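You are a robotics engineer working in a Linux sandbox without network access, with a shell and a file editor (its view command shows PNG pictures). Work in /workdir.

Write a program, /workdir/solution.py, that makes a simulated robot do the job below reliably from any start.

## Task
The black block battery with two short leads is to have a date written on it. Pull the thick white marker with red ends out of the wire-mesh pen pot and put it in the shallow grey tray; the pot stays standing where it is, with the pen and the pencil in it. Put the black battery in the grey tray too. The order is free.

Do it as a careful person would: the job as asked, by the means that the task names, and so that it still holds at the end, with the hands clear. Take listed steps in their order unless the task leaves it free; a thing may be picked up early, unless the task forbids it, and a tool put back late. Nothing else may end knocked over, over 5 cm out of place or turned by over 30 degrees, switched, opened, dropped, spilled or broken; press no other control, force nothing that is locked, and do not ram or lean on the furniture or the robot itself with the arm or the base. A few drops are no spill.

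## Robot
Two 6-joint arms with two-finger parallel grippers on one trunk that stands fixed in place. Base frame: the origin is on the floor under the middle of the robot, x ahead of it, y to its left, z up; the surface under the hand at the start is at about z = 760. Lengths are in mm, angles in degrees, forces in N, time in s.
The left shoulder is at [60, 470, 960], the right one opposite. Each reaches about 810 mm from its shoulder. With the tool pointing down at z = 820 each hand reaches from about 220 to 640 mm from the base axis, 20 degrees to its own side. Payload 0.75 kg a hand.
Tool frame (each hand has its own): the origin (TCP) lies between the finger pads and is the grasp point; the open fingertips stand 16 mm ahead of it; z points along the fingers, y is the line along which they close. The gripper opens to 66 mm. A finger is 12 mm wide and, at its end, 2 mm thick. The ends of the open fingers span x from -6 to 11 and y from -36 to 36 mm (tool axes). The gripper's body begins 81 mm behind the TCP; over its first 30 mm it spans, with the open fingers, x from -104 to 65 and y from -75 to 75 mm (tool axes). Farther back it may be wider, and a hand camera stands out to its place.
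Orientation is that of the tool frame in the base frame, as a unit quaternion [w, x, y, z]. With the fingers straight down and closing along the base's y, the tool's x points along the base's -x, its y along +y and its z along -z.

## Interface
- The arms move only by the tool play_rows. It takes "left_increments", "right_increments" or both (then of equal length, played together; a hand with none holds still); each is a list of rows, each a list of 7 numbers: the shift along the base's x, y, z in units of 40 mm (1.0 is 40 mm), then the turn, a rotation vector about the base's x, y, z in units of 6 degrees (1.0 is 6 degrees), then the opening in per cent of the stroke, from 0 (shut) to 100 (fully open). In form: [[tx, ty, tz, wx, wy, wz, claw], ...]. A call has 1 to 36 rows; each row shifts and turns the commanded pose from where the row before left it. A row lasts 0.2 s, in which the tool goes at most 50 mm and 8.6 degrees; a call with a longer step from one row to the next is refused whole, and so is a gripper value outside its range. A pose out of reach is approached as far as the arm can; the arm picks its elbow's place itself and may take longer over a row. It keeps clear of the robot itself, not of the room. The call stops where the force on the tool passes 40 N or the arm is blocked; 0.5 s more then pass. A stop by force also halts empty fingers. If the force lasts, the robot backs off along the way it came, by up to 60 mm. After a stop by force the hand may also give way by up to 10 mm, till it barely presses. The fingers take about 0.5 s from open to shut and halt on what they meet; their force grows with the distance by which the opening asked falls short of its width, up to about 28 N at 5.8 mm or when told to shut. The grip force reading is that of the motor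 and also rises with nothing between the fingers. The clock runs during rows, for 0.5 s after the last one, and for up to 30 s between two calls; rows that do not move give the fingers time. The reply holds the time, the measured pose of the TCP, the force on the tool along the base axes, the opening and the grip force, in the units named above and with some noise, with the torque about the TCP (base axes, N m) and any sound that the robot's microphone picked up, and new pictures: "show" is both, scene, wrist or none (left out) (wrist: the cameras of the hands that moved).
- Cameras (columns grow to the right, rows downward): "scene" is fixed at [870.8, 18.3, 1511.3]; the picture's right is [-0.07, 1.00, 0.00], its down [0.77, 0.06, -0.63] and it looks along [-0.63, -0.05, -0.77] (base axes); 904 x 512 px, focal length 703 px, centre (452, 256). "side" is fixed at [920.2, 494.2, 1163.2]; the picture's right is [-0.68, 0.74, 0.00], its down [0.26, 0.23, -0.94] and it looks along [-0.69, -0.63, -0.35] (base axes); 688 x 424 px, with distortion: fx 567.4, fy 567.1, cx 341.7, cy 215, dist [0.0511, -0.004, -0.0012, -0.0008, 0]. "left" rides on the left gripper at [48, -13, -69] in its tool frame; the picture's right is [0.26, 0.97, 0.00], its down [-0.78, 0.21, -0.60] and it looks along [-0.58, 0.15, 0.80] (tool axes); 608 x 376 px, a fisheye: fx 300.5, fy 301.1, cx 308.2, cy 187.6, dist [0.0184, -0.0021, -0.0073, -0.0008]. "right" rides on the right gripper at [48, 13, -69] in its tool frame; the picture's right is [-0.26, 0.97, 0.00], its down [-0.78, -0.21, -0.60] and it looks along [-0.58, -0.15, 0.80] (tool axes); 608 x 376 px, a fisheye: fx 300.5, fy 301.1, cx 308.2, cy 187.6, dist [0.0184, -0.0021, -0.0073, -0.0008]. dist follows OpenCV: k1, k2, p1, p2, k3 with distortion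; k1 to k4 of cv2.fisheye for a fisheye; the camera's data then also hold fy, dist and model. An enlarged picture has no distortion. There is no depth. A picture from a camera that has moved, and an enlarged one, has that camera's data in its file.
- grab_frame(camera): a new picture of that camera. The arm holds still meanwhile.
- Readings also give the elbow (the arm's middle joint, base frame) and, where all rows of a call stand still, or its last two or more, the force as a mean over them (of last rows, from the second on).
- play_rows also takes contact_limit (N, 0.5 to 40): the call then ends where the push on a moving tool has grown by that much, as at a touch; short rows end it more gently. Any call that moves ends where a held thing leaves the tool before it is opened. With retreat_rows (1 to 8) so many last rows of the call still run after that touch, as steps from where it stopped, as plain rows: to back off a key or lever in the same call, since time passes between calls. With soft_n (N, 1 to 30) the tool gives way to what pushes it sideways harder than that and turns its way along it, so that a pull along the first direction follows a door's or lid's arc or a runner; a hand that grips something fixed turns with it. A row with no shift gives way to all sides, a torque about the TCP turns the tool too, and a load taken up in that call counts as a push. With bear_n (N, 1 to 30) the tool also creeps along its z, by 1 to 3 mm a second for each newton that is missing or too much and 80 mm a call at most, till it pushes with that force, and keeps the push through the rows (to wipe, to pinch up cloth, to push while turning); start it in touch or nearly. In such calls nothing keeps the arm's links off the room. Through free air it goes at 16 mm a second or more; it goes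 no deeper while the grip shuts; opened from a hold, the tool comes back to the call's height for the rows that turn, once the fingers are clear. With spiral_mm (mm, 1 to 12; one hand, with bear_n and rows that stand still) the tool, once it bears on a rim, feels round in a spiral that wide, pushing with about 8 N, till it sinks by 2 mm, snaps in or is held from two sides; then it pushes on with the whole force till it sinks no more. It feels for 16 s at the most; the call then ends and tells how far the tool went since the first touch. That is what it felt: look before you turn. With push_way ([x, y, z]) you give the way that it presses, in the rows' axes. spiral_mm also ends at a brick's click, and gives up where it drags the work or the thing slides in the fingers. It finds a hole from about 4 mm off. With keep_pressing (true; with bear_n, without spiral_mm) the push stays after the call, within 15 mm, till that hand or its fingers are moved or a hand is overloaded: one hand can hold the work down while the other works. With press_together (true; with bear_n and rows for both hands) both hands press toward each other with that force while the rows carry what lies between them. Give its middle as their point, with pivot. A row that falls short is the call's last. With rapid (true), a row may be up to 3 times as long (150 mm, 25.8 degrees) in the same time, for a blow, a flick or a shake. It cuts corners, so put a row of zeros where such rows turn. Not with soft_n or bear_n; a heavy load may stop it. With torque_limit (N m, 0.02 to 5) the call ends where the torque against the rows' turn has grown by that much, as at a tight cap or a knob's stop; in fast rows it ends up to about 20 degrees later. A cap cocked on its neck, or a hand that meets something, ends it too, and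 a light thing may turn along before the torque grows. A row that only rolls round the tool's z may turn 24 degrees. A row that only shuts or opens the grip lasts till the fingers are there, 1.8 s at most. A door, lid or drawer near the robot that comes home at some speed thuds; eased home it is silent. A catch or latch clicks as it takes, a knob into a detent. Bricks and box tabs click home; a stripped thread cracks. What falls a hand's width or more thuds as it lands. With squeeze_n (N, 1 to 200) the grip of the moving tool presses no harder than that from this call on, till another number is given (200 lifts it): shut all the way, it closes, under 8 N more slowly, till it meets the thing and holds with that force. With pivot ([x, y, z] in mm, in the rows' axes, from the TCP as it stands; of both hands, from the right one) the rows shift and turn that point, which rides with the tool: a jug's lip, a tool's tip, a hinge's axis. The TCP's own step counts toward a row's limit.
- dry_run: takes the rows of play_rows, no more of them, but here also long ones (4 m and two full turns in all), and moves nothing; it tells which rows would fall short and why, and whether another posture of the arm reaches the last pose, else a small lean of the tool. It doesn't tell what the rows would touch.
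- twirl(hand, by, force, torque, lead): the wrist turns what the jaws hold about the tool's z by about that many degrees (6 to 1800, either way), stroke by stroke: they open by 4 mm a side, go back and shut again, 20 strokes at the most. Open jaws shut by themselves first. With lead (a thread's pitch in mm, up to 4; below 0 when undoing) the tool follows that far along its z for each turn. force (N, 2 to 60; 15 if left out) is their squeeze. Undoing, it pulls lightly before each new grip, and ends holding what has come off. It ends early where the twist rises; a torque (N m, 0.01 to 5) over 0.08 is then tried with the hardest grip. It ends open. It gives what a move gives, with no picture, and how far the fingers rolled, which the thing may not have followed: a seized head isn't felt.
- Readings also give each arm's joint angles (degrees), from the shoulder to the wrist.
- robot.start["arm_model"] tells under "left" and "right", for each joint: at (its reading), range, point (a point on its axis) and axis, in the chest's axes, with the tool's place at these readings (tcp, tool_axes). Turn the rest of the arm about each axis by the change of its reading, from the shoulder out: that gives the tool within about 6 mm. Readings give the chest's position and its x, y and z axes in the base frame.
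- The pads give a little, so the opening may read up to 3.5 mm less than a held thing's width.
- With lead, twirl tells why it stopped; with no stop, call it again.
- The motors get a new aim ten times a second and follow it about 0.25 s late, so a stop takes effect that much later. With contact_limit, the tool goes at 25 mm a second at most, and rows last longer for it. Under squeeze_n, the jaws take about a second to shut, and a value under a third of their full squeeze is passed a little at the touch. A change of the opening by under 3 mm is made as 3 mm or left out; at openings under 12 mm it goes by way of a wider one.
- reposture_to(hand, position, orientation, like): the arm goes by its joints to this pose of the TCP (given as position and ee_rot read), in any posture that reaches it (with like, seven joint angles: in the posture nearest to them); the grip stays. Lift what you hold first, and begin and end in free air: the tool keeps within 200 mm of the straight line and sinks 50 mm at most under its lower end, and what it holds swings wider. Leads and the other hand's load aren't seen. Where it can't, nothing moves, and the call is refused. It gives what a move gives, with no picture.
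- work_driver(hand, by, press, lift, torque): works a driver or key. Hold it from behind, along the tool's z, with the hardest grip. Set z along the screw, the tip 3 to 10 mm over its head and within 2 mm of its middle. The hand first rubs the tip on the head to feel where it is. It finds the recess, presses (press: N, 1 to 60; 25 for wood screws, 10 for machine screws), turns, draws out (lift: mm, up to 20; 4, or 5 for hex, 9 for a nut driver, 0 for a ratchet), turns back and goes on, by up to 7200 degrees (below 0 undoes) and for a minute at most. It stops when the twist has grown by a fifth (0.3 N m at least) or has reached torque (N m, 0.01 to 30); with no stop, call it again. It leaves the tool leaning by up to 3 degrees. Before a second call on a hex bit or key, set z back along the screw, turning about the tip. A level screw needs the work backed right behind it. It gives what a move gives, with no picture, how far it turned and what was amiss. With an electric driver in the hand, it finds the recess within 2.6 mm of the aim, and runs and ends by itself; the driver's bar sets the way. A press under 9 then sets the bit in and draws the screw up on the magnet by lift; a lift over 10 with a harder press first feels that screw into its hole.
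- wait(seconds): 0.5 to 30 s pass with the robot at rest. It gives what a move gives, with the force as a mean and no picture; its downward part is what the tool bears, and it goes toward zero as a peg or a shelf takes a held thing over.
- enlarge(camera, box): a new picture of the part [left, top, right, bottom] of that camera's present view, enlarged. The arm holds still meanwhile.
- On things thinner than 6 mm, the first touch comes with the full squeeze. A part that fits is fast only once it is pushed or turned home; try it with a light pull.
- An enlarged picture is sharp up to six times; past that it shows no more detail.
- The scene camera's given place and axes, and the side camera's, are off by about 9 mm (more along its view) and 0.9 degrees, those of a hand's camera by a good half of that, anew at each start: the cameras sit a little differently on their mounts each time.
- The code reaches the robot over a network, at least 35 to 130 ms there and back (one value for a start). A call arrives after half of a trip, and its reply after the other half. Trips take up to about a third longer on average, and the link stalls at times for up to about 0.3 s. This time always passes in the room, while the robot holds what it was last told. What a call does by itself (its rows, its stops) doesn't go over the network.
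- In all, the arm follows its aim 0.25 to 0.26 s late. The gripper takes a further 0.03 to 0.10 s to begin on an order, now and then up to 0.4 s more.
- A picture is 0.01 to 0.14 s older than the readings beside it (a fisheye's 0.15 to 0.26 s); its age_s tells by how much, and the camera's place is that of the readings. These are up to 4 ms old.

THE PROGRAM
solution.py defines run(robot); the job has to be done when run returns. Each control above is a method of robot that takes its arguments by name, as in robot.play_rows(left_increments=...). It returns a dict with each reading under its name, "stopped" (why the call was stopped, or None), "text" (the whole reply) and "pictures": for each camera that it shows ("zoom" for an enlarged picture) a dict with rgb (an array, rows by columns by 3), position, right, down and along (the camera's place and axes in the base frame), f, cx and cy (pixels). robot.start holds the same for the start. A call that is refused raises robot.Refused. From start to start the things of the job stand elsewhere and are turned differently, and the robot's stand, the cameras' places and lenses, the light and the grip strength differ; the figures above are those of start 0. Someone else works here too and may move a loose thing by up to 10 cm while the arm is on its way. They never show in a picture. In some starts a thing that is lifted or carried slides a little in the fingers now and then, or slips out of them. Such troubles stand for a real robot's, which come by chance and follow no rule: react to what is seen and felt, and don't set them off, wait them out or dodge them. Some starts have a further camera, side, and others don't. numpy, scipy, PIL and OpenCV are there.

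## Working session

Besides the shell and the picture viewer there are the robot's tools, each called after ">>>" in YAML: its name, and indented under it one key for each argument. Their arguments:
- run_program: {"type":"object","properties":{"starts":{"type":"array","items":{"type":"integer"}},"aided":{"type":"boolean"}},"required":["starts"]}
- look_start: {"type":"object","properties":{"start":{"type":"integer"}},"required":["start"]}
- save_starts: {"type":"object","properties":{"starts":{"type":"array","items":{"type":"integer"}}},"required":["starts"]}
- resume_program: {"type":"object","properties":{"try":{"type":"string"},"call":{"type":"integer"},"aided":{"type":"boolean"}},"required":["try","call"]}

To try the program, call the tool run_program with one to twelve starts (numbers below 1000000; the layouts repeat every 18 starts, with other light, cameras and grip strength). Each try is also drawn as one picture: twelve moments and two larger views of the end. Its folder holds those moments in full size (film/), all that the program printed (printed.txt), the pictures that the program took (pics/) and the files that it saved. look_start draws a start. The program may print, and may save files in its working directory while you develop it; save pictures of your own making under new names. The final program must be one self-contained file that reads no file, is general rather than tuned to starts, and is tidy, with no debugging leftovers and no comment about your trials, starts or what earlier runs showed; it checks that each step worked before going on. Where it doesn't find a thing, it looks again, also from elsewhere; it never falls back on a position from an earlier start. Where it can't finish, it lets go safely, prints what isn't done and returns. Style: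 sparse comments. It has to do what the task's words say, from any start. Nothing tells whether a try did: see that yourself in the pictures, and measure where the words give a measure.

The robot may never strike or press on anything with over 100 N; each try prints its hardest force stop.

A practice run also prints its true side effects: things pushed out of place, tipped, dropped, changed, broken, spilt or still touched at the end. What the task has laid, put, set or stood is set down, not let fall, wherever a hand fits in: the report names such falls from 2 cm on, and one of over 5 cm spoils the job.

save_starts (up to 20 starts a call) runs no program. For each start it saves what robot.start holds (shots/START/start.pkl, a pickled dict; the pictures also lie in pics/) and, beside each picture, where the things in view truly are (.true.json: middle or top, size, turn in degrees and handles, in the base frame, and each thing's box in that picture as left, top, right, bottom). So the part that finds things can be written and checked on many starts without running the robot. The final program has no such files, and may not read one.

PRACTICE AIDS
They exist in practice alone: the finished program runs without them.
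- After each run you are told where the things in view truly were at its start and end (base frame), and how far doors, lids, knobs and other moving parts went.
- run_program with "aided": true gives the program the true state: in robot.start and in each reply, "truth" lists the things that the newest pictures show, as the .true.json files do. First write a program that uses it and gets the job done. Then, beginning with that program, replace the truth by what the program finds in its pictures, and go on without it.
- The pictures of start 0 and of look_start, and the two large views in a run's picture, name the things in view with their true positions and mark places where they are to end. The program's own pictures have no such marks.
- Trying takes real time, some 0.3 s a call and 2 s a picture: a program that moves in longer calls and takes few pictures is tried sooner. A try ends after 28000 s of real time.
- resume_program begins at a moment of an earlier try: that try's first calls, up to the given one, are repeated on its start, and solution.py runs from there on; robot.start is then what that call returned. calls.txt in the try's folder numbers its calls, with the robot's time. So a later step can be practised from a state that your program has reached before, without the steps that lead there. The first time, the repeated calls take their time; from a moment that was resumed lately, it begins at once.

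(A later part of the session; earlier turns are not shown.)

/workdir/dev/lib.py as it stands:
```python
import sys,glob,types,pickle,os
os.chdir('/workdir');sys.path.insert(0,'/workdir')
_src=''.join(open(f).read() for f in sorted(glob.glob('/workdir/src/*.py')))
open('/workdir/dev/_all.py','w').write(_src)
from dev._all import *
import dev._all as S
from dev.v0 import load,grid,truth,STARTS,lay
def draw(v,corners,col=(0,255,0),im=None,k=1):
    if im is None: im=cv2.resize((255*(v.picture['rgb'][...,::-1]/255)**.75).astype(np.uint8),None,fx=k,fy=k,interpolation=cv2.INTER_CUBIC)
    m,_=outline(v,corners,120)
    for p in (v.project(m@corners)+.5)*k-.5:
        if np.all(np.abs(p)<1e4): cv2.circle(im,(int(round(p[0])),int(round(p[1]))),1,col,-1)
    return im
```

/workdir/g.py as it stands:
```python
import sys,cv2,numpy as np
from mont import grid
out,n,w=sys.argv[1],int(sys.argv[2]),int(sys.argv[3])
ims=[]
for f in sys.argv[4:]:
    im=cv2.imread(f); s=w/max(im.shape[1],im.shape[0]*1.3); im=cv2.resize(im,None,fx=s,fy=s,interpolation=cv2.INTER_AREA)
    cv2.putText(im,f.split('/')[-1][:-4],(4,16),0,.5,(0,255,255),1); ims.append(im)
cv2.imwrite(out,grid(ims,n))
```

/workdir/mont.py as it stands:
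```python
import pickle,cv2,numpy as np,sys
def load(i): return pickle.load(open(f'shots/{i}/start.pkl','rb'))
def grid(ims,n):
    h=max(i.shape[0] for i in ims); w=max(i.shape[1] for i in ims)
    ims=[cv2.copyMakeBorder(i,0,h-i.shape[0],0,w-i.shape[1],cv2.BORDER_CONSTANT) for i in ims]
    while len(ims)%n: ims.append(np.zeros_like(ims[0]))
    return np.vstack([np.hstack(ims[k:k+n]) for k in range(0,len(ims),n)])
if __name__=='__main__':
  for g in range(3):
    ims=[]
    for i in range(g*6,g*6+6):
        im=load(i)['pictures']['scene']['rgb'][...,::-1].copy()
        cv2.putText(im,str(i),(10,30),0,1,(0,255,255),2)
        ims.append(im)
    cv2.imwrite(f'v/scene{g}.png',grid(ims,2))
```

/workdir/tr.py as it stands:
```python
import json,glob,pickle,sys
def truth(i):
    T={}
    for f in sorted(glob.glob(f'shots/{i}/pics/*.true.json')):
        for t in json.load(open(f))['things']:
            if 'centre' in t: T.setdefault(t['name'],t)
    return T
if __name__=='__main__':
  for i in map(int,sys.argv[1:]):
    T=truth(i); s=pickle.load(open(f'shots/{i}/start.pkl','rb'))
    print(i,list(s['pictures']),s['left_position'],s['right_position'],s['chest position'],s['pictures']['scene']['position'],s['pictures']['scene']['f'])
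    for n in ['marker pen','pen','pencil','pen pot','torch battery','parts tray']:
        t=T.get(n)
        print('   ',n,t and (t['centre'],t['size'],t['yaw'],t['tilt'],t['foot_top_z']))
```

View /workdir/start0/pics/000_scene.png

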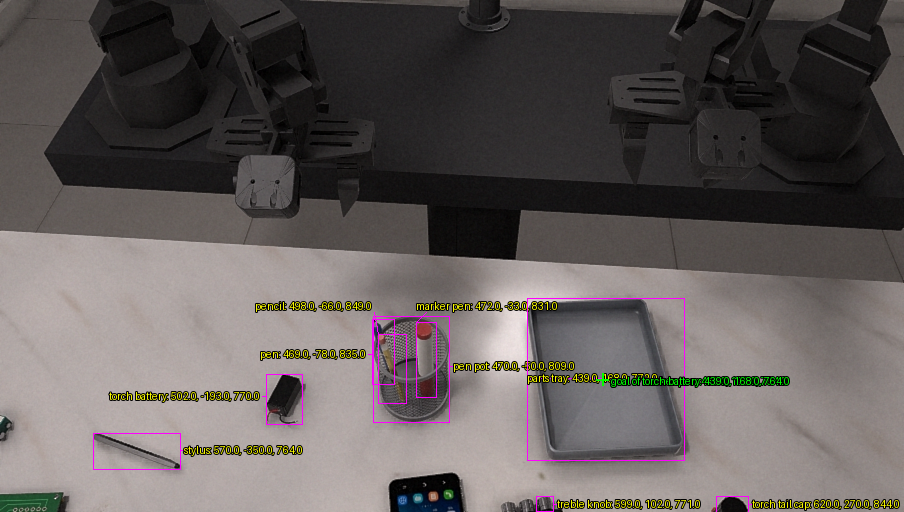

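View /workdir/start0/pics/000_side.png

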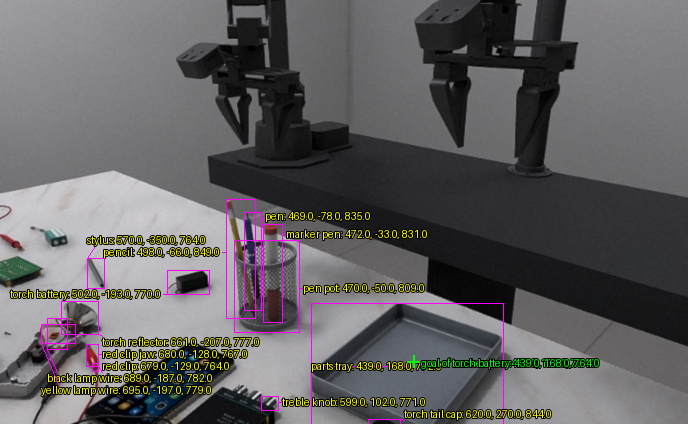

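```bash
cd /workdir; cat runs/004_start0/printed.txt | cut -c1-330; ls runs/004_start0 runs/004_start0/pics; cat dev/m1.py dev/m2.py; python tr.py 0 1 2 3 4 5 6 7 8 9 10 11 12 13 14 15 16 17 | grep -v "pen \|pencil" | cut -c1-200
```

```text
away t 3.6 cmd [ 380. -500. 1000.] err [-0.2  1.5 -1.3] [ 1.   0.8 -0. ] F [5.1, 1.4, -4.5] j [-5.3, -5.0, 0.0, 107.7, 0.4, 78.7, -5.7] w 66.1 None
prof t 6.4 cmd [480. 200. 990.] err [-2.7  0.3  0.1] [-0.5  0.8  0.3] F [-19.3, 11.0, -6.7] j [32.5, 29.1, 0.0, 61.5, 0.9, 89.8, -23.5] w 66.1 None
prof t 7.4 cmd [480. 200. 990.] err [-2.4  0.5  0.2] [-0.5  0.7  0.3] F [-16.5, 10.0, -5.9] j [32.5, 29.2, 0.0, 61.4, 0.9, 89.8, -23.5] w 66.1 None
prof t 11.5 cmd [480. 200. 990.] err [ 0.4  0.5 -1.1] [ 0.5 -0.3 -0.1] F [1.9, -0.7, 1.8] j [32.9, 29.5, 0.0, 61.1, -0.5, 89.4, 66.5] w 66.1 None
prof t 12.5 cmd [480. 200. 990.] err [ 0.3  0.5 -1.2] [ 0.5 -0.3 -0.1] F [2.2, -0.5, 1.8] j [32.9, 29.5, 0.0, 61.1, -0.5, 89.4, 66.5] w 66.1 None
prof t 13.8 cmd [480. 200. 990.] err [ 0.4  0.8 -1.5] [ 0.6 -0.3 -0.1] F [6.0, -3.1, 2.4] j [32.9, 29.5, 0.0, 61.2, -0.6, 89.4, 66.5] w 19.3 None
prof t 14.8 cmd [480. 200. 990.] err [ 0.2  0.7 -1.6] [ 0.6 -0.3 -0.1] F [0.4, 0.1, 0.7] j [32.9, 29.5, 0.0, 61.2, -0.6, 89.4, 66.5] w 19.3 None
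tray t 17.0 cmd [400. 200. 960.] err [  0.9   1.2 -10. ] [1.1 1.3 0.3] F [15.7, -11.2, 1.5] j [38.3, 18.0, 0.0, 86.9, -0.1, 76.7, 38.5] w 66.1 None
tray t 18.6 cmd [420. 170. 880.] err [-3.1  4.1  1.1] [ 0.3  0.2 -0.1] F [-12.2, 11.3, 0.4] j [39.7, 27.1, 0.0, 86.4, -0.1, 66.9, 39.6] w 66.1 None
tray t 22.4 cmd [420. 170. 880.] err [-2.8  2.1  1.8] [-0.3  1.5  0.5] F [-14.4, 10.6, -1.1] j [39.3, 27.7, 0.0, 85.1, 1.2, 68.2, -50.7] w 66.1 None
tray t 25.0 cmd [500. 170. 900.] err [-3.8  0.2 -0.1] [0.7 1.8 0.2] F [-20.9, 13.0, -3.8] j [34.3, 40.5, 0.0, 59.0, 0.5, 82.4, -105.5] w 66.1 None
tray t 28.2 cmd [400. 170. 900.] err [ 50.6   1.8 -16. ] [ 4.4 -0.2 86.9] F [18.4, -14.3, -1.7] j [37.7, 34.4, 0.0, 73.1, -0.9, 76.4, -175.1] w 66.1 None
m0 t 29.0 cmd [461.1  92.1 978.6] err [-11.3  77.6 -94.2] [  -0.4    4.6 -128.7] F [9.6, -7.4, -4.4] j [38.1, 34.3, 0.0, 73.3, -1.4, 76.0, -175.2] w 66.1 None
m1 t 29.8 cmd [461.1  92.1 958.6] err [-13.7  74.5 -75.2] [  24.6  -40.5 -122.6] F [16.8, -14.1, -1.2] j [38.1, 33.0, 0.0, 75.7, -0.1, 72.8, -175.2] w 66.1 None
m2 t 30.6 cmd [461.9  82.5 916.1] err [-15.   83.7 -34.4] [  45.6  -76.9 -105.8] F [17.6, -14.1, -2.4] j [37.9, 32.5, 0.0, 76.8, 0.8, 71.4, -175.2] w 66.1 None
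m2c t 36.2 cmd [476.9  -1.3 950.4] err [-13.1  82.7 -37.5] [  45.9  -71.9 -109.3] F [16.2, -6.5, -7.9] j [27.4, 33.0, 0.0, 98.7, 95.9, 53.4, -126.3] w 66.1 None
     left [ 1.9 -1.1 -3.2] [4.3 2.  0.3]
m2c t 37.2 cmd [ 4.750e+02 -2.000e-01  9.536e+02] err [-13.1  81.4 -31. ] [  49.5  -80.3 -101.4] F [10.4, -5.8, -3.1] j [27.1, 32.9, 0.0, 100.4, 101.8, 56.5, -132.9] w 66.1 None
     left [ 0.  -1.3  6.5] [-0.3 -0.3  0.3]
m2c t 38.2 cmd [475.    1.1 947. ] err [-14.7  81.4 -24.9] [  48.6  -80.7 -102. ] F [-3.7, 0.3, 0.6] j [26.9, 32.9, 0.0, 100.6, 101.4, 57.0, -133.2] w 66.1 None
     left [-1.6  0.   6. ] [-0.3 -0.4 -0.3]
m3 t 43.9 cmd [467.8  15.1 897.9] err [-15.   85.8 -37.9] [  45.5  -76.3 -105.6] F [18.5, -16.0, -2.3] j [42.9, 44.1, 0.0, 60.2, 1.0, 76.6, -169.7] w 66.1 None
m3c t 49.2 cmd [482.8 -70.7 935.9] err [-12.9  84.5 -42.5] [  46.2  -71.  -109.7] F [16.9, -9.4, -9.0] j [34.3, 41.1, 0.0, 87.0, 97.3, 47.6, -122.4] w 66.1 None
     left [ 2.1 -1.3 -4.5] [4.9 1.8 0. ]
m3c t 50.3 cmd [480.7 -69.4 940.4] err [-13.4  82.3 -37. ] [  49.5  -80.4 -101.1] F [13.0, -8.8, -6.1] j [34.2, 41.0, 0.0, 89.2, 105.3, 50.7, -130.5] w 66.1 None
     left [-0.5 -2.2  5.5] [-0.4 -0.1  0.3]
m3c t 51.3 cmd [481.2 -67.1 935. ] err [-13.2  82.8 -32.5] [  49.3  -80.2 -101.5] F [7.8, -5.5, -4.1] j [33.9, 41.0, 0.0, 89.4, 105.0, 51.0, -130.8] w 66.1 None
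     left [0.2 0.6 4.6] [-0.3 -0.3  0. ]
m4 t 56.9 cmd [471.7 -29.2 886. ] err [-14.7  87.3 -42.3] [  45.3  -76.2 -105.6] F [24.5, -23.4, -2.2] j [45.6, 54.2, 0.0, 44.2, 1.2, 82.5, -166.8] w 66.1 None
m4c t 62.3 cmd [ 486.3 -116.4  928.4] err [-14.4  85.6 -46. ] [  46.1  -70.4 -110.2] F [17.3, -12.7, -8.8] j [38.3, 46.7, 0.0, 77.7, 95.8, 43.7, -117.3] w 66.1 None
     left [ 0.2 -1.6 -3.6] [ 5.4  1.9 -0. ]
m4c t 63.3 cmd [ 486.1 -114.8  932. ] err [-15.4  83.4 -39.8] [  50.   -80.6 -100.6] F [6.7, -5.9, -5.1] j [38.2, 46.7, 0.0, 80.2, 105.9, 46.6, -127.5] w 66.1 None
     left [-1.  -2.2  6.2] [-0.4 -0.2  0.6]
m4c t 64.3 cmd [ 487.1 -112.5  925.8] err [-15.5  84.2 -33.4] [  49.   -80.8 -101.1] F [-3.6, 0.4, -1.3] j [37.8, 46.6, 0.0, 80.2, 105.0, 47.3, -127.4] w 66.1 None
     left [-0.1  0.9  6.4] [-0.3 -0.4 -0.1]
shut t 65.8 cmd [ 487.1 -112.5  925.8] err [-15.6  84.3 -33.4] [  48.9  -80.6 -101.1] F [-1.4, 0.8, -0.1] j [37.8, 46.6, 0.0, 80.1, 104.9, 47.3, -127.1] w 15.4 None
time: 65.8
left_position: [471.5, -28.2, 892.4]
left_ee_rot: [0.451, 0.536, 0.583, -0.411]
left_force: [-1.4, 0.8, -0.1]
left_mean force: [-2.71, 1.4, -0.27]
left_wrist_torque: [-0.06, 0.07, 0.14]
left_gripper_width: 15.4
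left_finger_force: 27.8
left_joint angles: [37.8, 46.6, 0.0, 80.1, 104.9, 47.3, -127.1]
left_elbow: [264.8, 311.0, 1123.0]
right_position: [378.8, -498.9, 1003.4]
right_ee_rot: [-0.006, -0.001, 1.0, 0.005]
right_force: [1.4, 0.1, -1.2]
right_mean force: [2.04, -0.14, -0.47]
right_wrist_torque: [0.0, 0.01, -0.05]
right_gripper_width: 66.1
right_finger_force: 0.2
right_joint angles: [-5.5, -5.7, 0.0, 107.6, 0.5, 79.0, -5.8]
right_elbow: [89.1, -473.0, 1264.0]
left joints allow a turn about the tool's z of: [40.0, -300.0]
chest position: [0.1, -0.3, 960.1]
chest axes: [[1.0, 0.0, 0.0], [0.0, 1.0, 0.0], [0.0, 0.0, 1.0]]
lift t 67.1 cmd [ 487.1 -112.5  945.8] err [-17.2  84.7 -48.6] [  48.2  -79.9 -102.2] F [5.8, -5.8, -10.0] j [37.8, 45.8, 0.0, 80.1, 102.8, 47.0, -124.5] w 15.4 None
     [469.9, -27.8, 897.2] 27.9
lift t 68.3 cmd [ 487.1 -112.5  965.8] err [-16.2  84.2 -49.9] [  48.1  -79.6 -102.2] F [2.8, -2.2, -8.6] j [37.8, 43.8, 0.0, 79.7, 100.4, 46.4, -120.9] w 15.4 None
     [470.9, -28.3, 915.9] 27.6
lift t 69.6 cmd [ 487.1 -112.5  985.8] err [-16.2  84.  -51. ] [  48.1  -79.4 -102.3] F [-0.4, 0.5, -8.6] j [37.8, 41.7, 0.0, 79.3, 98.0, 46.0, -117.4] w 15.4 None
     [470.9, -28.5, 934.8] 27.8
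lift t 70.8 cmd [ 487.1 -112.5 1005.8] err [-15.4  83.  -51.1] [  48.1  -79.5 -102.4] F [0.7, 0.8, -9.1] j [37.8, 40.0, 0.0, 78.4, 95.4, 45.7, -113.8] w 15.4 None
     [471.7, -29.5, 954.7] 28.3
lift t 72.3 cmd [ 487.1 -112.5 1025.8] err [-14.4  82.  -51. ] [  48.1  -79.5 -102.4] F [1.5, -0.9, -9.7] j [37.8, 38.4, 0.0, 77.1, 92.5, 45.5, -109.6] w 15.4 None
     [472.7, -30.5, 974.8] 28.0
lift t 73.5 cmd [ 487.1 -112.5 1045.8] err [-13.4  81.5 -51.6] [  48.1  -79.5 -102.4] F [-0.9, 0.5, -7.7] j [37.8, 36.9, 0.0, 75.7, 89.7, 45.5, -105.6] w 15.4 None
     [473.7, -31.0, 994.2] 28.2
lift t 74.8 cmd [ 487.1 -112.5 1065.8] err [-12.4  80.6 -52.3] [  48.2  -79.4 -102.4] F [0.6, -0.6, -9.2] j [37.8, 35.7, 0.0, 73.8, 86.7, 45.5, -101.4] w 15.4 None
     [474.7, -31.9, 1013.5] 28.2
t t 78.1 cmd [430. 100. 980.] err [ 19.9 -34.4  22.8] [ -3.7  -9.5 -59.7] F [3.2, -1.1, 1.7] j [31.8, 59.7, 0.0, 14.1, 47.6, 110.7, -101.2] w 15.4 None
t t 80.5 cmd [390. 165. 900.] err [ 18.4 -35.   27.4] [ -8.   34.9 -49.5] F [6.5, -4.6, 4.1] j [38.5, 58.8, 0.0, 25.9, 17.7, 125.7, -91.2] w 15.4 None
t t 84.5 cmd [390. 165. 880.] err [ 15.1 -34.4  14. ] [-45.   -7.9 -38.9] F [16.7, -10.0, -4.5] j [28.9, 31.5, 0.0, 86.2, 43.4, 71.2, -28.7] w 15.4 None
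t t 86.1 cmd [390. 165. 800.] err [ 17.4 -35.2  32.9] [-45.4 -10.1 -39.3] F [3.7, -1.7, 5.0] j [28.9, 37.0, 0.0, 89.6, 46.9, 63.2, -37.1] w 15.4 None
touch t 88.9 cmd [390. 165. 755.] err [ 16.6 -36.2  51.8] [-45.7  -9.7 -38.1] F [1.3, -1.5, -2.0] j [28.9, 40.2, 0.0, 89.9, 48.8, 61.1, -39.1] w 15.1 stopped in row 11 (left hand): the force on the tool changed by as much as was asked; the commanded pose now lies on the row's line, as far along as the tool got
time: 88.9
left_position: [406.6, 128.8, 806.8]
left_ee_rot: [-0.058, 0.312, 0.883, -0.347]
left_force: [1.3, -1.5, -2.0]
left_wrist_torque: [0.11, -0.28, 0.18]
left_gripper_width: 15.1
left_finger_force: 28.3
left_joint angles: [28.9, 40.2, 0.0, 89.9, 48.8, 61.1, -39.1]
left_elbow: [268.9, 354.1, 1151.0]
right_position: [378.7, -499.1, 1003.6]
right_ee_rot: [-0.005, -0.001, 1.0, 0.005]
right_force: [3.2, 0.2, 1.6]
right_wrist_torque: [0.01, 0.17, -0.05]
right_gripper_width: 66.1
right_finger_force: 0.0
right_joint angles: [-5.5, -5.8, 0.0, 107.6, 0.5, 79.0, -5.8]
right_elbow: [89.1, -473.0, 1264.0]
left joints allow a turn about the tool's z of: [130.0, -210.0]
chest position: [0.1, -0.3, 960.1]
chest axes: [[1.0, 0.0, 0.0], [0.0, 1.0, 0.0], [0.0, 0.0, 1.0]]
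stopped in row 11 (left hand): the force on the tool changed by as much as was asked; the commanded pose now lies on the row's line, as far along as the tool got
stay t 90.0 cmd [390. 165. 755.] err [ 16.6 -36.2  51.9] [-45.7  -9.7 -38.2] F [1.4, -0.9, -2.2] j [28.9, 40.2, 0.0, 89.9, 48.8, 61.1, -39.1] w 14.8 None
open t 91.4 cmd [390. 165. 755.] err [ 16.1 -36.1  52.2] [-45.7  -9.6 -38.2] F [-1.5, -0.4, -2.8] j [28.9, 40.2, 0.0, 89.9, 48.8, 61.2, -39.1] w 39.8 None
up t 93.4 cmd [390. 165. 905.] err [ 18.4 -38.2  40.2] [-45.6  -8.2 -37.6] F [0.2, -0.6, -8.6] j [28.9, 28.0, 0.0, 81.8, 42.8, 76.5, -22.4] w 39.8 None
runs/004_start0:
calls.txt
film
film.png
log.pkl
pics
printed.txt
solution.py

runs/004_start0/pics:
000_left.json
000_left.png
000_right.json
000_right.png
000_scene.json
000_scene.png
000_side.json
000_side.png
004_left.json
004_left.png
005_zoom.json
005_zoom.png
008_left.json
008_left.png
009_zoom.json
009_zoom.png
011_left.json
011_left.png
012_zoom.json
012_zoom.png
013_left.json
013_left.png
015_left.json
015_left.png
016_left.json
016_left.png
018_left.json
018_left.png
019_left.json
019_left.png
027_left.json
027_left.png
033_left.json
033_left.png
039_left.json
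039_left.png
040_zoom.json
040_zoom.png
041_left.json
041_left.png
042_zoom.json
042_zoom.png
046_zoom.json
046_zoom.png
049_zoom.json
049_zoom.png
053_zoom.json
053_zoom.png
055_left.json
055_left.png
059_left.json
059_left.png
059_scene.json
059_scene.png
060_left.json
060_left.png
060_scene.json
060_scene.png
061_left.json
061_left.png
062_zoom.json
062_zoom.png
064_left.json
064_left.png
066_left.json
066_left.png
066_scene.json
066_scene.png
from lib import *
for i,px in [(0,[(46,153),(900,203),(60,184),(0,231),(900,282)]),(10,[(16,1237-1024),(72,1393-1024),(670,1132-1024),(793,1153-1024),(0,1510-1024)])]:
    v=View(load(i)['pictures']['scene'])
    for p in px: print(i,p,[v.at_height(np.array(p,float),z).round() for z in (760,833)])
L=pickle.load(open('runs/003_start0/log.pkl','rb'));D=dict(L)
ims=[]
for t in ['zbat','zbat2']:
    v=View(D[t]['pictures']['zoom'])
    m=(v.level<.3).astype(np.uint8);m=cv2.erode(m,np.ones((25,25)));c=v.at_height(np.array(ndimage.center_of_mass(m))[::-1],770)
    f=lambda p: block(p[3],p[4],p[5])@turn(UP,p[2]).T+[p[0],p[1],770]
    p,s=fit(v,v.dark,f,[*c[:2],-13,42,21,20],[10,10,10,5,5,.01],4,.15);print(t,p.round(1),s)
    ims.append(draw(v,f(p)))
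for t,c0 in [('zpot',[470,-50]),('zpot2',[470,-50])]:
    v=View(D[t]['pictures']['zoom'])
    f=lambda p: cylinder(p[2],760,p[3])+[p[0],p[1],0]
    p,s=fit(v,v.dark,f,[*c0,40,858],[20,20,3,3],20,.08);print(t,p.round(1),s)
    im=draw(v,f(p))
    m=cv2.erode((v.red>.5).astype(np.uint8),np.ones((9,9)));lab,n=ndimage.label(m);cs=ndimage.center_of_mass(m,lab,range(1,n+1));ar=ndimage.sum(m,lab,range(1,n+1))
    cs=[c for c,a in zip(cs,ar) if a>150];c=v.at_height(np.array(cs[0])[::-1],895)
    f=lambda p: cylinder(p[2],-p[3]/2,p[3]/2)+[p[0],p[1],895]
    p,s=fit(v,v.red,f,[*c[:2],9,8],[20,20,3,3],4,.15);print(t,p.round(1),s)
    ims.append(draw(v,f(p),im=im))
cv2.imwrite('v/a.png',grid(ims,2))
from lib import *
ims=[]
for i in [0,1,2,6,9,15,24,31,63,33,27,43]:
    s=load(i);T=lay(i)
    for c in ['scene','side']:
        v=View(s['pictures'][c]);P=np.array(T['pen pot']['centre'])+[0,0,30]
        u=v.project(P);r=110*v.scale(P)
        M=np.array([[r/75,0,u[0]-r],[0,r/75,u[1]-r]])
        w=lambda im:cv2.warpAffine(im,M,(150,150),flags=cv2.INTER_LINEAR|cv2.WARP_INVERSE_MAP)
        g=lambda im:cv2.applyColorMap(np.uint8(np.clip(w(im),0,1)*255),cv2.COLORMAP_TURBO)
        row=np.hstack([np.uint8(np.clip(w(v.tone)[...,::-1]*200,0,255)),g(v.red),g(v.yellow),g(v.blue),g(v.bluish*2+.5)]);cv2.putText(row,f'{i}{c}',(2,12),0,.4,(0,255,255))
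        ims.append(row)
cv2.imwrite('v/a.png',grid(ims,2))
0 ['scene', 'right', 'left', 'side'] [366.1, 202.3, 1032.6] [385.3, -161.4, 981.6] [0.1, -0.3, 960.1] [ 870.8   18.3 1511.3] 703.4
    torch battery ([502.0, -193.0, 770.0], [58.0, 41.0, 20.0], -13.0, 0, [760.0, 780.0])
    parts tray ([439.0, 168.0, 772.0], [200.0, 150.0, 25.0], 7.0, 0, [760.0, 785.0])
1 ['scene', 'right', 'left', 'side'] [325.7, 138.7, 1027.8] [329.2, -130.8, 997.2] [0.0, 0.1, 960.1] [ 643.5 -364.  1510. ] 601.9
    torch battery ([449.0, -176.0, 770.0], [58.0, 41.0, 20.0], 107.0, 0, [760.0, 780.0])
    parts tray ([451.0, 217.0, 772.0], [200.0, 150.0, 25.0], -99.0, 0, [760.0, 785.0])
2 ['scene', 'right', 'left', 'side'] [341.4, 95.2, 1009.2] [328.5, -133.0, 1033.7] [-0.1, -0.1, 960.0] [ 847.3 -265.4 1366.6] 690.4
    torch battery ([385.0, -205.0, 770.0], [58.0, 41.0, 20.0], 159.0, 0, [760.0, 780.0])
    parts tray ([389.0, 122.0, 772.0], [200.0, 150.0, 25.0], -102.0, 0, [760.0, 785.0])
3 ['scene', 'right', 'left', 'side'] [327.0, 137.4, 1049.3] [332.9, -120.1, 1033.3] [0.3, -0.2, 960.2] [ 714.7  457.5 1456.7] 703.4
    torch battery ([482.0, -218.0, 770.0], [58.0, 41.0, 20.0], 14.0, 0, [760.0, 780.0])
    parts tray ([383.0, 161.0, 772.0], [200.0, 150.0, 25.0], -23.0, 0, [760.0, 785.0])
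4 ['scene', 'right', 'left', 'side'] [325.6, 140.4, 1029.3] [315.2, -160.6, 1089.8] [0.1, 0.1, 960.1] [ 651.9  340.5 1528.6] 703.4
    torch battery ([452.0, -188.0, 770.0], [58.0, 41.0, 20.0], -140.0, 0, [760.0, 780.0])
    parts tray ([391.0, 143.0, 772.0], [200.0, 150.0, 25.0], 167.0, 0, [760.0, 785.0])
5 ['scene', 'right', 'left', 'side'] [344.4, 84.1, 1018.8] [321.0, -149.7, 1045.6] [0.0, -0.2, 960.1] [ 708.6  264.9 1484.1] 703.4
    torch battery ([446.0, -185.0, 770.0], [58.0, 41.0, 20.0], -150.0, 0, [760.0, 780.0])
    parts tray ([331.0, 86.0, 772.0], [200.0, 150.0, 25.0], 174.0, 0, [760.0, 785.0])
6 ['scene', 'right', 'left', 'side'] [376.8, 182.0, 985.0] [284.0, -58.6, 1042.4] [0.1, -0.0, 960.0] [ 430.5 -538.9 1393.2] 598.5
    torch battery ([435.0, -149.0, 770.0], [58.0, 41.0, 20.0], -129.0, 0, [760.0, 780.0])
    parts tray ([387.0, 215.0, 772.0], [200.0, 150.0, 25.0], -58.0, 0, [760.0, 785.0])
7 ['scene', 'right', 'left', 'side'] [351.2, 227.6, 1029.9] [343.5, -85.8, 1001.9] [0.1, -0.1, 959.9] [ 708.9  939.  1480.1] 703.4
    torch battery ([481.0, -175.0, 770.0], [58.0, 41.0, 20.0], 175.0, 0, [760.0, 780.0])
    parts tray ([434.0, 201.0, 772.0], [200.0, 150.0, 25.0], 176.0, 0, [760.0, 785.0])
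8 ['scene', 'right', 'left', 'side'] [368.2, 198.0, 986.3] [317.0, -159.6, 1079.9] [0.2, -0.2, 960.0] [ 825.4  486.6 1791.6] 703.4
    torch battery ([383.0, -154.0, 770.0], [58.0, 41.0, 20.0], -136.0, 0, [760.0, 780.0])
    parts tray ([393.0, 167.0, 772.0], [200.0, 150.0, 25.0], 136.0, 0, [760.0, 785.0])
9 ['scene', 'right', 'left', 'side'] [334.5, 499.9, 1072.6] [288.5, 20.9, 958.1] [0.1, -0.0, 960.0] [ 947.9  365.4 1520.8] 569.6
    torch battery ([661.0, 472.0, 770.0], [58.0, 41.0, 20.0], 98.0, 0, [760.0, 780.0])
    parts tray ([272.0, 757.0, 772.0], [200.0, 150.0, 25.0], 97.0, 0, [760.0, 785.0])
10 ['scene', 'right', 'left', 'side'] [309.7, 172.5, 1080.7] [335.1, -114.7, 1004.7] [-0.1, 0.1, 960.1] [ 930.1 -363.8 1778.1] 703.4
    torch battery ([445.0, -150.0, 770.0], [58.0, 41.0, 20.0], -88.0, 0, [760.0, 780.0])
    parts tray ([449.0, 204.0, 772.0], [200.0, 150.0, 25.0], -122.0, 0, [760.0, 785.0])
11 ['scene', 'right', 'left', 'side'] [374.6, 186.6, 1022.1] [390.8, -148.0, 959.1] [0.1, -0.2, 960.1] [ 770.   333.3 1458. ] 703.4
    torch battery ([471.0, -134.0, 770.0], [58.0, 41.0, 20.0], -126.0, 0, [760.0, 780.0])
    parts tray ([374.0, 152.0, 772.0], [200.0, 150.0, 25.0], 172.0, 0, [760.0, 785.0])
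12 ['scene', 'right', 'left', 'side'] [424.4, 265.1, 1015.7] [337.7, -108.2, 1023.9] [0.0, 0.1, 960.1] [ 874.3  230.4 1440.4] 703.4
    torch battery ([477.0, -130.0, 770.0], [58.0, 41.0, 20.0], -4.0, 0, [760.0, 780.0])
    parts tray ([411.0, 194.0, 772.0], [200.0, 150.0, 25.0], -92.0, 0, [760.0, 785.0])
13 ['scene', 'right', 'left', 'side'] [332.7, 120.7, 1053.1] [331.1, -125.8, 1044.9] [-0.1, 0.1, 960.2] [ 831.6  315.9 1422.8] 703.4
    torch battery ([472.0, -151.0, 770.0], [58.0, 41.0, 20.0], -115.0, 0, [760.0, 780.0])
    parts tray ([326.0, 136.0, 772.0], [200.0, 150.0, 25.0], 123.0, 0, [760.0, 785.0])
14 ['scene', 'right', 'left', 'side'] [266.8, 115.4, 1066.0] [302.1, -185.2, 1079.0] [0.0, -0.1, 959.9] [ 533.5 -462.1 1460.6] 610.2
    torch battery ([390.0, -196.0, 770.0], [58.0, 41.0, 20.0], -157.0, 0, [760.0, 780.0])
    parts tray ([410.0, 135.0, 772.0], [200.0, 150.0, 25.0], -50.0, 0, [760.0, 785.0])
15 ['scene', 'right', 'left', 'side'] [274.9, 91.8, 1060.9] [265.1, -117.0, 1067.4] [-0.0, 0.0, 960.1] [-136.8  509.1 1321.4] 628.6
    torch battery ([329.0, -168.0, 770.0], [58.0, 41.0, 20.0], 105.0, 0, [760.0, 780.0])
    parts tray ([390.0, 178.0, 772.0], [200.0, 150.0, 25.0], -48.0, 0, [760.0, 785.0])
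16 ['scene', 'right', 'left', 'side'] [319.2, 153.8, 1040.9] [343.7, -81.9, 997.0] [0.1, 0.0, 960.0] [ 926.3 -217.5 1312.8] 703.4
    torch battery ([411.0, -168.0, 770.0], [58.0, 41.0, 20.0], -174.0, 0, [760.0, 780.0])
    parts tray ([406.0, 203.0, 772.0], [200.0, 150.0, 25.0], -132.0, 0, [760.0, 785.0])
17 ['scene', 'right', 'left', 'side'] [322.9, 146.6, 1046.2] [325.6, -138.2, 1015.3] [-0.1, 0.1, 960.2] [ 528.2  582.3 1408.2] 637.0
    torch battery ([387.0, -124.0, 770.0], [58.0, 41.0, 20.0], -73.0, 0, [760.0, 780.0])
    parts tray ([432.0, 163.0, 772.0], [200.0, 150.0, 25.0], -115.0, 0, [760.0, 785.0])
```

```bash
cd /workdir; P=runs/004_start0/pics; python g.py v/a.png 3 600 $P/004_left.png $P/011_left.png $P/015_left.png $P/027_left.png $P/033_left.png $P/039_left.png $P/041_left.png $P/055_left.png $P/061_left.png; ls runs/003_start0/pics/*.png; cat runs/003_start0/printed.txt | cut -c1-250 | head -70; python - <<'E'
import pickle
s=pickle.load(open('shots/0/start.pkl','rb'))
print({k:(v if k not in('pictures','text') else '') for k,v in s.items()})
print({k:v for k,v in s['pictures']['left'].items() if k!='rgb'})
E
```

```text
runs/003_start0/pics/000_left.png
runs/003_start0/pics/000_right.png
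runs/003_start0/pics/000_scene.png
runs/003_start0/pics/000_side.png
runs/003_start0/pics/001_zoom.png
runs/003_start0/pics/002_zoom.png
runs/003_start0/pics/003_zoom.png
runs/003_start0/pics/004_zoom.png
runs/003_start0/pics/005_zoom.png
runs/003_start0/pics/030_right.png
runs/003_start0/pics/030_scene.png
runs/003_start0/pics/031_right.png
runs/003_start0/pics/031_scene.png
runs/003_start0/pics/032_right.png
runs/003_start0/pics/032_scene.png
runs/003_start0/pics/033_right.png
runs/003_start0/pics/033_scene.png
runs/003_start0/pics/050_right.png
runs/003_start0/pics/051_zoom.png
runs/003_start0/pics/055_left.png
runs/003_start0/pics/055_scene.png
runs/003_start0/pics/056_left.png
runs/003_start0/pics/056_scene.png
runs/003_start0/pics/057_left.png
runs/003_start0/pics/057_scene.png
runs/003_start0/pics/058_left.png
runs/003_start0/pics/058_scene.png
runs/003_start0/pics/059_left.png
runs/003_start0/pics/059_scene.png
runs/003_start0/pics/060_zoom.png
runs/003_start0/pics/061_side.png
['Refused', 'start']
zero t 1.6 cmd [ 385.3 -161.4  981.6] err [ 0.   0.1 -0.1] [0. 0. 0.] F [1.8, 2.5, 1.7] j [43.5, 19.1, 0.0, 79.1, 0.0, 82.6, 43.2] w 66.1 None
zero t 2.6 cmd [ 385.3 -161.4  981.6] err [ 0.   0.1 -0.1] [ 0.1  0.  -0. ] F [1.7, 1.2, 1.3] j [43.5, 19.1, 0.0, 79.1, 0.0, 82.6, 43.2] w 66.1 None
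dz t 3.6 cmd [ 385.3 -161.4  979.6] err [0.4 0.5 1.5] [ 0.1 -0.1  0. ] F [6.1, 5.7, 5.2] j [43.5, 19.1, 0.0, 79.2, 0.0, 82.3, 43.2] w 66.1 None
dz t 4.6 cmd [ 385.3 -161.4  977.6] err [0.7 0.4 2.3] [ 0.1 -0.1  0. ] F [5.6, 6.2, 5.2] j [43.5, 19.1, 0.0, 79.5, 0.0, 82.0, 43.2] w 66.1 None
dz t 5.6 cmd [ 385.3 -161.4  975.6] err [0.1 0.  1.2] [ 0.1 -0.1  0. ] F [1.2, 1.7, 2.2] j [43.5, 19.1, 0.0, 80.0, 0.0, 81.5, 43.2] w 66.1 None
dz t 6.6 cmd [ 385.3 -161.4  973.6] err [0.5 0.4 2.9] [ 0.2 -0.1 -0. ] F [4.5, 5.3, 5.1] j [43.5, 19.1, 0.0, 80.1, 0.0, 81.3, 43.2] w 66.1 None
dz t 7.6 cmd [ 385.3 -161.4  971.6] err [0.2 0.3 3.2] [ 0.2 -0.1 -0. ] F [4.0, 3.3, 5.4] j [43.5, 19.1, 0.0, 80.4, 0.0, 81.0, 43.2] w 66.1 None
uz t 8.6 cmd [ 385.3 -161.4  973.6] err [0.2 0.3 1.1] [ 0.2 -0.1 -0. ] F [-1.3, -1.9, -0.9] j [43.5, 19.1, 0.0, 80.4, 0.0, 80.9, 43.2] w 66.1 None
uz t 9.6 cmd [ 385.3 -161.4  975.6] err [-0.2  0.  -0.8] [ 0.1 -0.1  0. ] F [-5.8, -4.2, -4.1] j [43.5, 19.1, 0.0, 80.4, 0.0, 81.1, 43.2] w 66.1 None
uz t 10.6 cmd [ 385.3 -161.4  977.6] err [-0.7 -0.7 -2.2] [-0.   0.1 -0. ] F [-6.9, -6.6, -6.4] j [43.5, 19.1, 0.0, 80.3, 0.0, 81.4, 43.2] w 66.1 None
uz t 11.6 cmd [ 385.3 -161.4  979.6] err [-0.4 -0.3 -2.5] [ 0.1  0.  -0. ] F [-8.4, -7.4, -6.7] j [43.5, 19.1, 0.0, 80.0, 0.0, 81.7, 43.2] w 66.1 None
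uz t 12.6 cmd [ 385.3 -161.4  981.6] err [-0.9 -0.8 -3.9] [-0.1  0.2 -0. ] F [-6.8, -6.6, -7.0] j [43.5, 19.1, 0.0, 79.9, 0.0, 82.0, 43.2] w 66.1 None
dx t 13.6 cmd [ 387.3 -161.4  981.6] err [-1.4 -0.3 -1.5] [0.1 0.  0.1] F [-10.3, -8.2, -5.8] j [43.4, 19.1, 0.0, 79.4, 0.0, 82.3, 43.1] w 66.1 None
dx t 14.6 cmd [ 389.3 -161.4  981.6] err [-1.9  0.3  1.3] [ 0.2 -0.1  0.1] F [-11.7, -9.7, -5.7] j [43.3, 19.1, 0.0, 78.8, 0.0, 82.5, 43.0] w 66.1 None
dx t 15.6 cmd [ 391.3 -161.4  981.6] err [-1.1 -0.3  3.4] [ 0.5 -0.3 -0. ] F [-13.6, -10.9, -5.7] j [43.0, 19.2, 0.0, 78.3, 0.0, 82.7, 42.8] w 66.1 None
dx t 16.6 cmd [ 393.3 -161.4  981.6] err [-1.8  0.2  3.6] [ 0.5 -0.3 -0. ] F [-13.0, -11.0, -4.8] j [42.9, 19.5, 0.0, 77.9, 0.0, 82.8, 42.7] w 66.1 None
dy t 17.6 cmd [ 393.3 -163.4  981.6] err [-0.8  1.2  3.5] [ 0.5 -0.3 -0. ] F [-3.8, -0.9, 1.0] j [42.8, 19.5, 0.0, 77.8, 0.0, 82.9, 42.5] w 66.1 None
dy t 18.6 cmd [ 393.3 -165.4  981.6] err [0.3 1.5 2.7] [ 0.3 -0.2 -0. ] F [5.8, 5.0, 4.9] j [42.5, 19.5, 0.0, 78.0, 0.0, 82.9, 42.3] w 66.1 None
dy t 19.6 cmd [ 393.3 -167.4  981.6] err [0.4 0.7 0.6] [ 0.1  0.  -0. ] F [5.8, 6.8, 6.2] j [42.3, 19.5, 0.0, 78.4, 0.0, 82.8, 42.0] w 66.1 None
dy t 20.6 cmd [ 393.3 -169.4  981.6] err [ 0.3  1.3 -1.5] [-0.   0.2 -0. ] F [7.2, 7.9, 4.2] j [42.1, 19.5, 0.0, 78.8, 0.0, 82.7, 41.8] w 66.1 None
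a t 22.4 cmd [ 480. -230.  960.] err [-3.  -0.4  2.7] [ 0.1  0.  -0.1] F [-15.5, -8.7, -3.8] j [29.9, 25.7, 0.0, 72.3, 0.1, 82.0, 29.9] w 66.1 None
b t 24.1 cmd [ 502. -193.  880.] err [-3.6 -3.3  3. ] [-0.1  0.   0. ] F [-15.0, -11.0, 0.1] j [32.0, 37.1, 0.0, 68.5, 0.0, 74.5, 45.0] w 66.1 None
c t 25.3 cmd [ 502. -193.  830.] err [ 0.2 -0.1  7.1] [ 0.3 -0.6 -0.1] F [3.3, 1.0, 5.7] j [32.1, 40.7, 0.0, 71.1, 0.0, 67.5, 45.1] w 66.1 None
time: 25.3
left_position: [366.1, 202.2, 1032.2]
left_ee_rot: [-0.003, 0.001, 1.0, 0.003]
left_force: [1.8, -0.1, 0.0]
left_wrist_torque: [0.06, 0.01, 0.02]
left_gripper_width: 66.1
left_finger_force: 0.0
left_joint angles: [41.2, 9.7, 0.0, 83.0, 0.0, 87.9, 41.0]
left_elbow: [142.0, 397.9, 1246.0]
right_position: [502.2, -193.1, 837.1]
right_ee_rot: [0.005, 0.114, 0.993, 0.003]
right_force: [3.3, 1.0, 5.7]
right_wrist_torque: [-0.16, 0.48, 0.0]
right_gripper_width: 66.1
right_finger_force: 0.1
right_joint angles: [32.1, 40.7, 0.0, 71.1, 0.0, 67.5, 45.1]
right_elbow: [264.1, -342.1, 1148.9]
right joints allow a turn about the tool's z of: [130.0, -220.0]
chest position: [0.1, -0.3, 960.1]
chest axes: [[1.0, 0.0, 0.0], [0.0, 1.0, 0.0], [0.0, 0.0, 1.0]]
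dict_keys(['stopped', 'text', 'time', 'left_position', 'left_ee_rot', 'left_force', 'left_wrist_torque', 'left_gripper_width', 'left_finger_force', 'left_joint angles', 'left_elbow', 'right_position', 'right_ee_rot', 'right_force', 'right_wrist_torqu
d t 26.3 cmd [ 502. -193.  810.] err [-0.5 -0.5  6.4] [ 0.3 -0.6 -0.1] F [4.4, 2.5, 4.9] j [32.1, 42.4, 0.0, 72.3, -0.1, 64.8, 45.1] w 66.1 None
down t 27.4 cmd [ 502. -193.  807.] err [-1.2 -0.9  6.1] [ 0.2 -0.5  0. ] F [0.4, 0.0, 5.0] j [32.1, 42.6, 0.0, 72.6, -0.1, 64.3, 45.1] w 66.1 None
down t 28.4 cmd [ 502. -193.  804.] err [-0.8 -0.7  6.4] [ 0.3 -0.6  0. ] F [1.2, 0.2, 4.8] j [32.1, 42.9, 0.0, 72.6, -0.1, 63.9, 45.1] w 66.1 None
down t 29.4 cmd [ 502. -193.  801.] err [-0.9 -0.4  4.8] [ 0.2 -0.5  0. ] F [0.9, -0.9, 4.9] j [32.1, 43.4, 0.0, 72.6, -0.1, 63.5, 45.1] w 66.1 None
down t 30.4 cmd [ 502. -193.  798.] err [-1.2 -0.6  5.6] [ 0.2 -0.6  0. ] F [3.9, 2.3, 5.4] j [32.1, 43.5, 0.0, 73.0, -0.1, 63.0, 45.1] w 66.1 None
down t 31.4 cmd [ 502. -193.  795.] err [-1.2 -0.5  6. ] [ 0.3 -0.6  0. ] F [3.4, 2.2, 5.4] j [32.1, 43.7, 0.0, 73.0, -0.1, 62.7, 45.1] w 66.1 None
down t 32.4 cmd [ 502. -193.  792.] err [-0.9 -0.4  5.5] [ 0.3 -0.6  0. ] F [3.5, 1.6, 5.1] j [32.1, 44.1, 0.0, 73.1, -0.1, 62.3, 45.1] w 66.1 None
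down t 33.4 cmd [ 502. -193.  789.] err [-0.9 -0.3  5.9] [ 0.3 -0.6  0. ] F [1.2, 0.1, 5.5] j [32.1, 44.3, 0.0, 73.1, -0.1, 62.0, 45.1] w 66.1 None
down t 34.4 cmd [ 502. -193.  786.] err [-0.9 -0.4  5.7] [ 0.2 -0.6  0. ] F [2.4, 0.0, 5.3] j [32.1, 44.7, 0.0, 73.1, -0.1, 61.6, 45.1] w 66.1 None
down t 35.4 cmd [ 502. -193.  783.] err [-0.9 -0.1  6.2] [ 0.3 -0.6  0. ] F [2.7, 1.7, 5.5] j [32.1, 45.0, 0.0, 73.2, -0.1, 61.3, 45.1] w 66.1 None
down t 36.4 cmd [ 502. -193.  780.] err [-1.3 -0.7  5.3] [ 0.2 -0.6  0. ] F [3.0, 2.4, 5.1] j [32.1, 45.2, 0.0, 73.5, -0.1, 60.8, 45.1] w 66.1 None
down t 37.4 cmd [ 502. -193.  777.] err [-1.4 -0.5  5.4] [ 0.3 -0.6  0. ] F [0.3, 0.8, 4.4] j [32.1, 45.5, 0.0, 73.5, -0.1, 60.4, 45.1] w 66.1 None
down t 38.4 cmd [ 502. -193.  774.] err [-1.5 -0.7  5.7] [ 0.3 -0.6  0. ] F [-0.4, 1.4, 5.1] j [32.1, 45.8, 0.0, 73.5, -0.1, 60.1, 45.1] w 66.1 None
down t 39.4 cmd [ 502. -193.  771.] err [-1.3 -0.3  6.2] [ 0.3 -0.6  0. ] F [2.4, 0.9, 4.7] j [32.1, 46.1, 0.0, 73.6, -0.1, 59.8, 45.1] w 66.1 None
down t 40.4 cmd [ 502. -193.  768.] err [-1.2 -0.4  8.9] [ 0.3 -0.7 -0.1] F [0.8, 0.2, 10.9] j [32.1, 46.1, 0.0, 73.6, -0.1, 59.7, 45.2] w 66.1 None
up t 42.6 cmd [ 502. -193.  900.] err [ -4.   -2.7 -18.4] [-1.1  1.5 -0.1] F [-2.0, -0.9, -7.9] j [32.1, 38.5, 0.0, 66.3, -0.1, 77.1, 45.2] w 66.1 None
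away t 45.2 cmd [ 400. -350. 1000.] err [ 1.2  2.3 -2.8] [ 0.1  0.5 -0.1] F [14.0, 5.9, 0.7] j [19.6, 2.0, 0.0, 99.7, 0.2, 78.7, 32.6] w 66.1 None
m0 t 47.8 cmd [374.1  86.6 986.4] err [-1.   1.7  1.9] [-0.4  0.5  0.5] F [-13.6, 17.6, -7.4] j [50.4, 28.2, 0.0, 63.4, 0.6, 88.5, 0.1] w 66.1 None
m1 t 50.1 cmd [374.1  86.6 966.4] err [  0.3   0.3 -11.9] [ 1.2  1.6 -0.2] F [11.2, -13.5, -0.6] j [50.3, 8.8, 0.0, 108.1, 1.8, 25.1, -1.8] w 66.1 None
m2 t 51.6 cmd [380.2  79.1 923.8] err [-3.8  4.2 20.5] [18.2 15.3 -0.4] F [9.4, -9.1, -1.3] j [50.4, 8.5, 0.0, 118.1, 18.3, 2.4, -18.4] w 66.1 None
m3 t 53.0 cmd [410.8  41.7 910.9] err [-7.4  6.9 27.6] [17.4 14.7 -0.9] F [-10.2, 10.1, 1.1] j [50.4, 15.9, 0.0, 109.0, 21.6, 3.0, -21.9] w 66.1 None
m4 t 54.2 cmd [441.4   4.4 897.9] err [-7.1  6.8 26.4] [17.4 14.7 -0.8] F [-10.9, 11.6, 0.4] j [50.4, 24.9, 0.0, 97.3, 10.6, 5.7, -10.8] w 66.1 None
{'stopped': None, 'text': 'left hand would fall short: row 2 (row 2: joint 2 at its end (1 is at the shoulder); short by 181.0 mm and 0.0 degrees; no clear posture reaches the last pose from here)', 'left hand would fall short': 'row 2 (row 2: joint 
{'stopped': None, 'text': '', 'time': 0.0, 'left_position': [366.1, 202.3, 1032.6], 'left_ee_rot': [-0.004, 0.001, 1.0, 0.004], 'left_force': [0.2, 0.3, 0.4], 'left_wrist_torque': [0.03, -0.02, -0.01], 'left_gripper_width': 66.1, 'left_finger_force': 0.0, 'left_joint angles': [41.2, 9.7, 0.0, 82.8, 0.0, 88.2, 41.0], 'left_elbow': [142.0, 397.9, 1246.0], 'right_position': [385.3, -161.4, 981.6], 'right_ee_rot': [-0.004, -0.002, 1.0, -0.005], 'right_force': [0.2, 0.0, -0.2], 'right_wrist_torque': [0.03, -0.04, -0.01], 'right_gripper_width': 66.1, 'right_finger_force': 0.0, 'right_joint angles': [43.5, 19.1, 0.0, 79.1, 0.0, 82.6, 43.2], 'right_elbow':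 [172.2, -364.0, 1224.0], 'chest position': [0.1, -0.3, 960.1], 'chest axes': [[1.0, 0.0, 0.0], [0.0, 1.0, 0.0], [0.0, 0.0, 1.0]], 'pictures': '', 'arm_model': {'left': {'at': [41.19, 9.74, 0.0, 82.8, -0.01, 88.16, 41.04], 'range': [[-175.0, 175.0], [-104.0, 70.0], [0.0, 0.0], [2.0, 178.0], [-175.0, 175.0], [-105.0, 126.0], [-175.0, 175.0]], 'point': [[60.0, 470.0, -48.1], [60.0, 470.0, 0.0], [60.0, 470.0, 0.0], [142.3, 397.9, 285.6], [292.7, 266.3, 276.8], [367.9, 200.5, 272.3], [366.9, 201.4, 167.6]], 'axis': [[0.0, 0.0, -1.0], [0.6586, 0.7525, 0.0], [0.0, 0.0, 0.0], [0.6586, 0.7525, 0.0], [-0.7517, 0.658, 0.0443], [0.6586, 0.7525, 0.0001], [0.0091, -0.0081, 0.9999]], 'slides': [False, False, False, False, False, False, False], 'tcp': [366.1, 202.2, 72.6], 'tool_axes': [[-1.0, 0.0019, 0.0083], [0.002, 1.0, 0.0081], [-0.0083, 0.0081, -0.9999]]}, 'right': {'at': [43.49, 19.08, 0.0, 79.11, -0.03, 82.6, 43.21], 'range': [[-175.0, 175.0], [-104.0, 70.0], [0.0, 0.0], [2.0, 178.0], [-175.0, 175.0], [-105.0, 126.0], [-175.0, 175.0]], 'point': [[60.0, -470.0, -48.0], [60.0, -470.0, 0.0], [60.0, -470.0, 0.0], [172.0, -363.8, 264.1], [315.6, -227.5, 235.5], [387.4, -159.4, 221.3], [386.4, -160.4, 116.6]], 'axis': [[0.0, 0.0, 1.0], [-0.6883, 0.7254, 0.0], [0.0, 0.0, 0.0], [-0.6883, 0.7254, 0.0], [0.718, 0.6813, -0.1425], [-0.6883, 0.7254, -0.0005], [-0.0096, -0.0099, -0.9999]], 'slides': [False, False, False, False, False, False, False], 'tcp': [385.5, -161.4, 21.6], 'tool_axes': [[-1.0, -0.0043, 0.0089], [-0.0044, 0.9999, -0.0098], [-0.0088, -0.0099, -0.9999]]}}}
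{'position': array([ 319.6,  188.7, 1102.8]), 'right': array([-0.252 ,  0.9677,  0.0104]), 'down': array([0.7812, 0.197 , 0.5923]), 'along': array([ 0.5711,  0.1574, -0.8057]), 'f': 300.5, 'cx': 308.2, 'cy': 187.6, 'fy': 301.1, 'dist': array([ 0.0184, -0.0021, -0.0073, -0.0008]), 'model': 'fisheye', 'age_s': 0.237}
```

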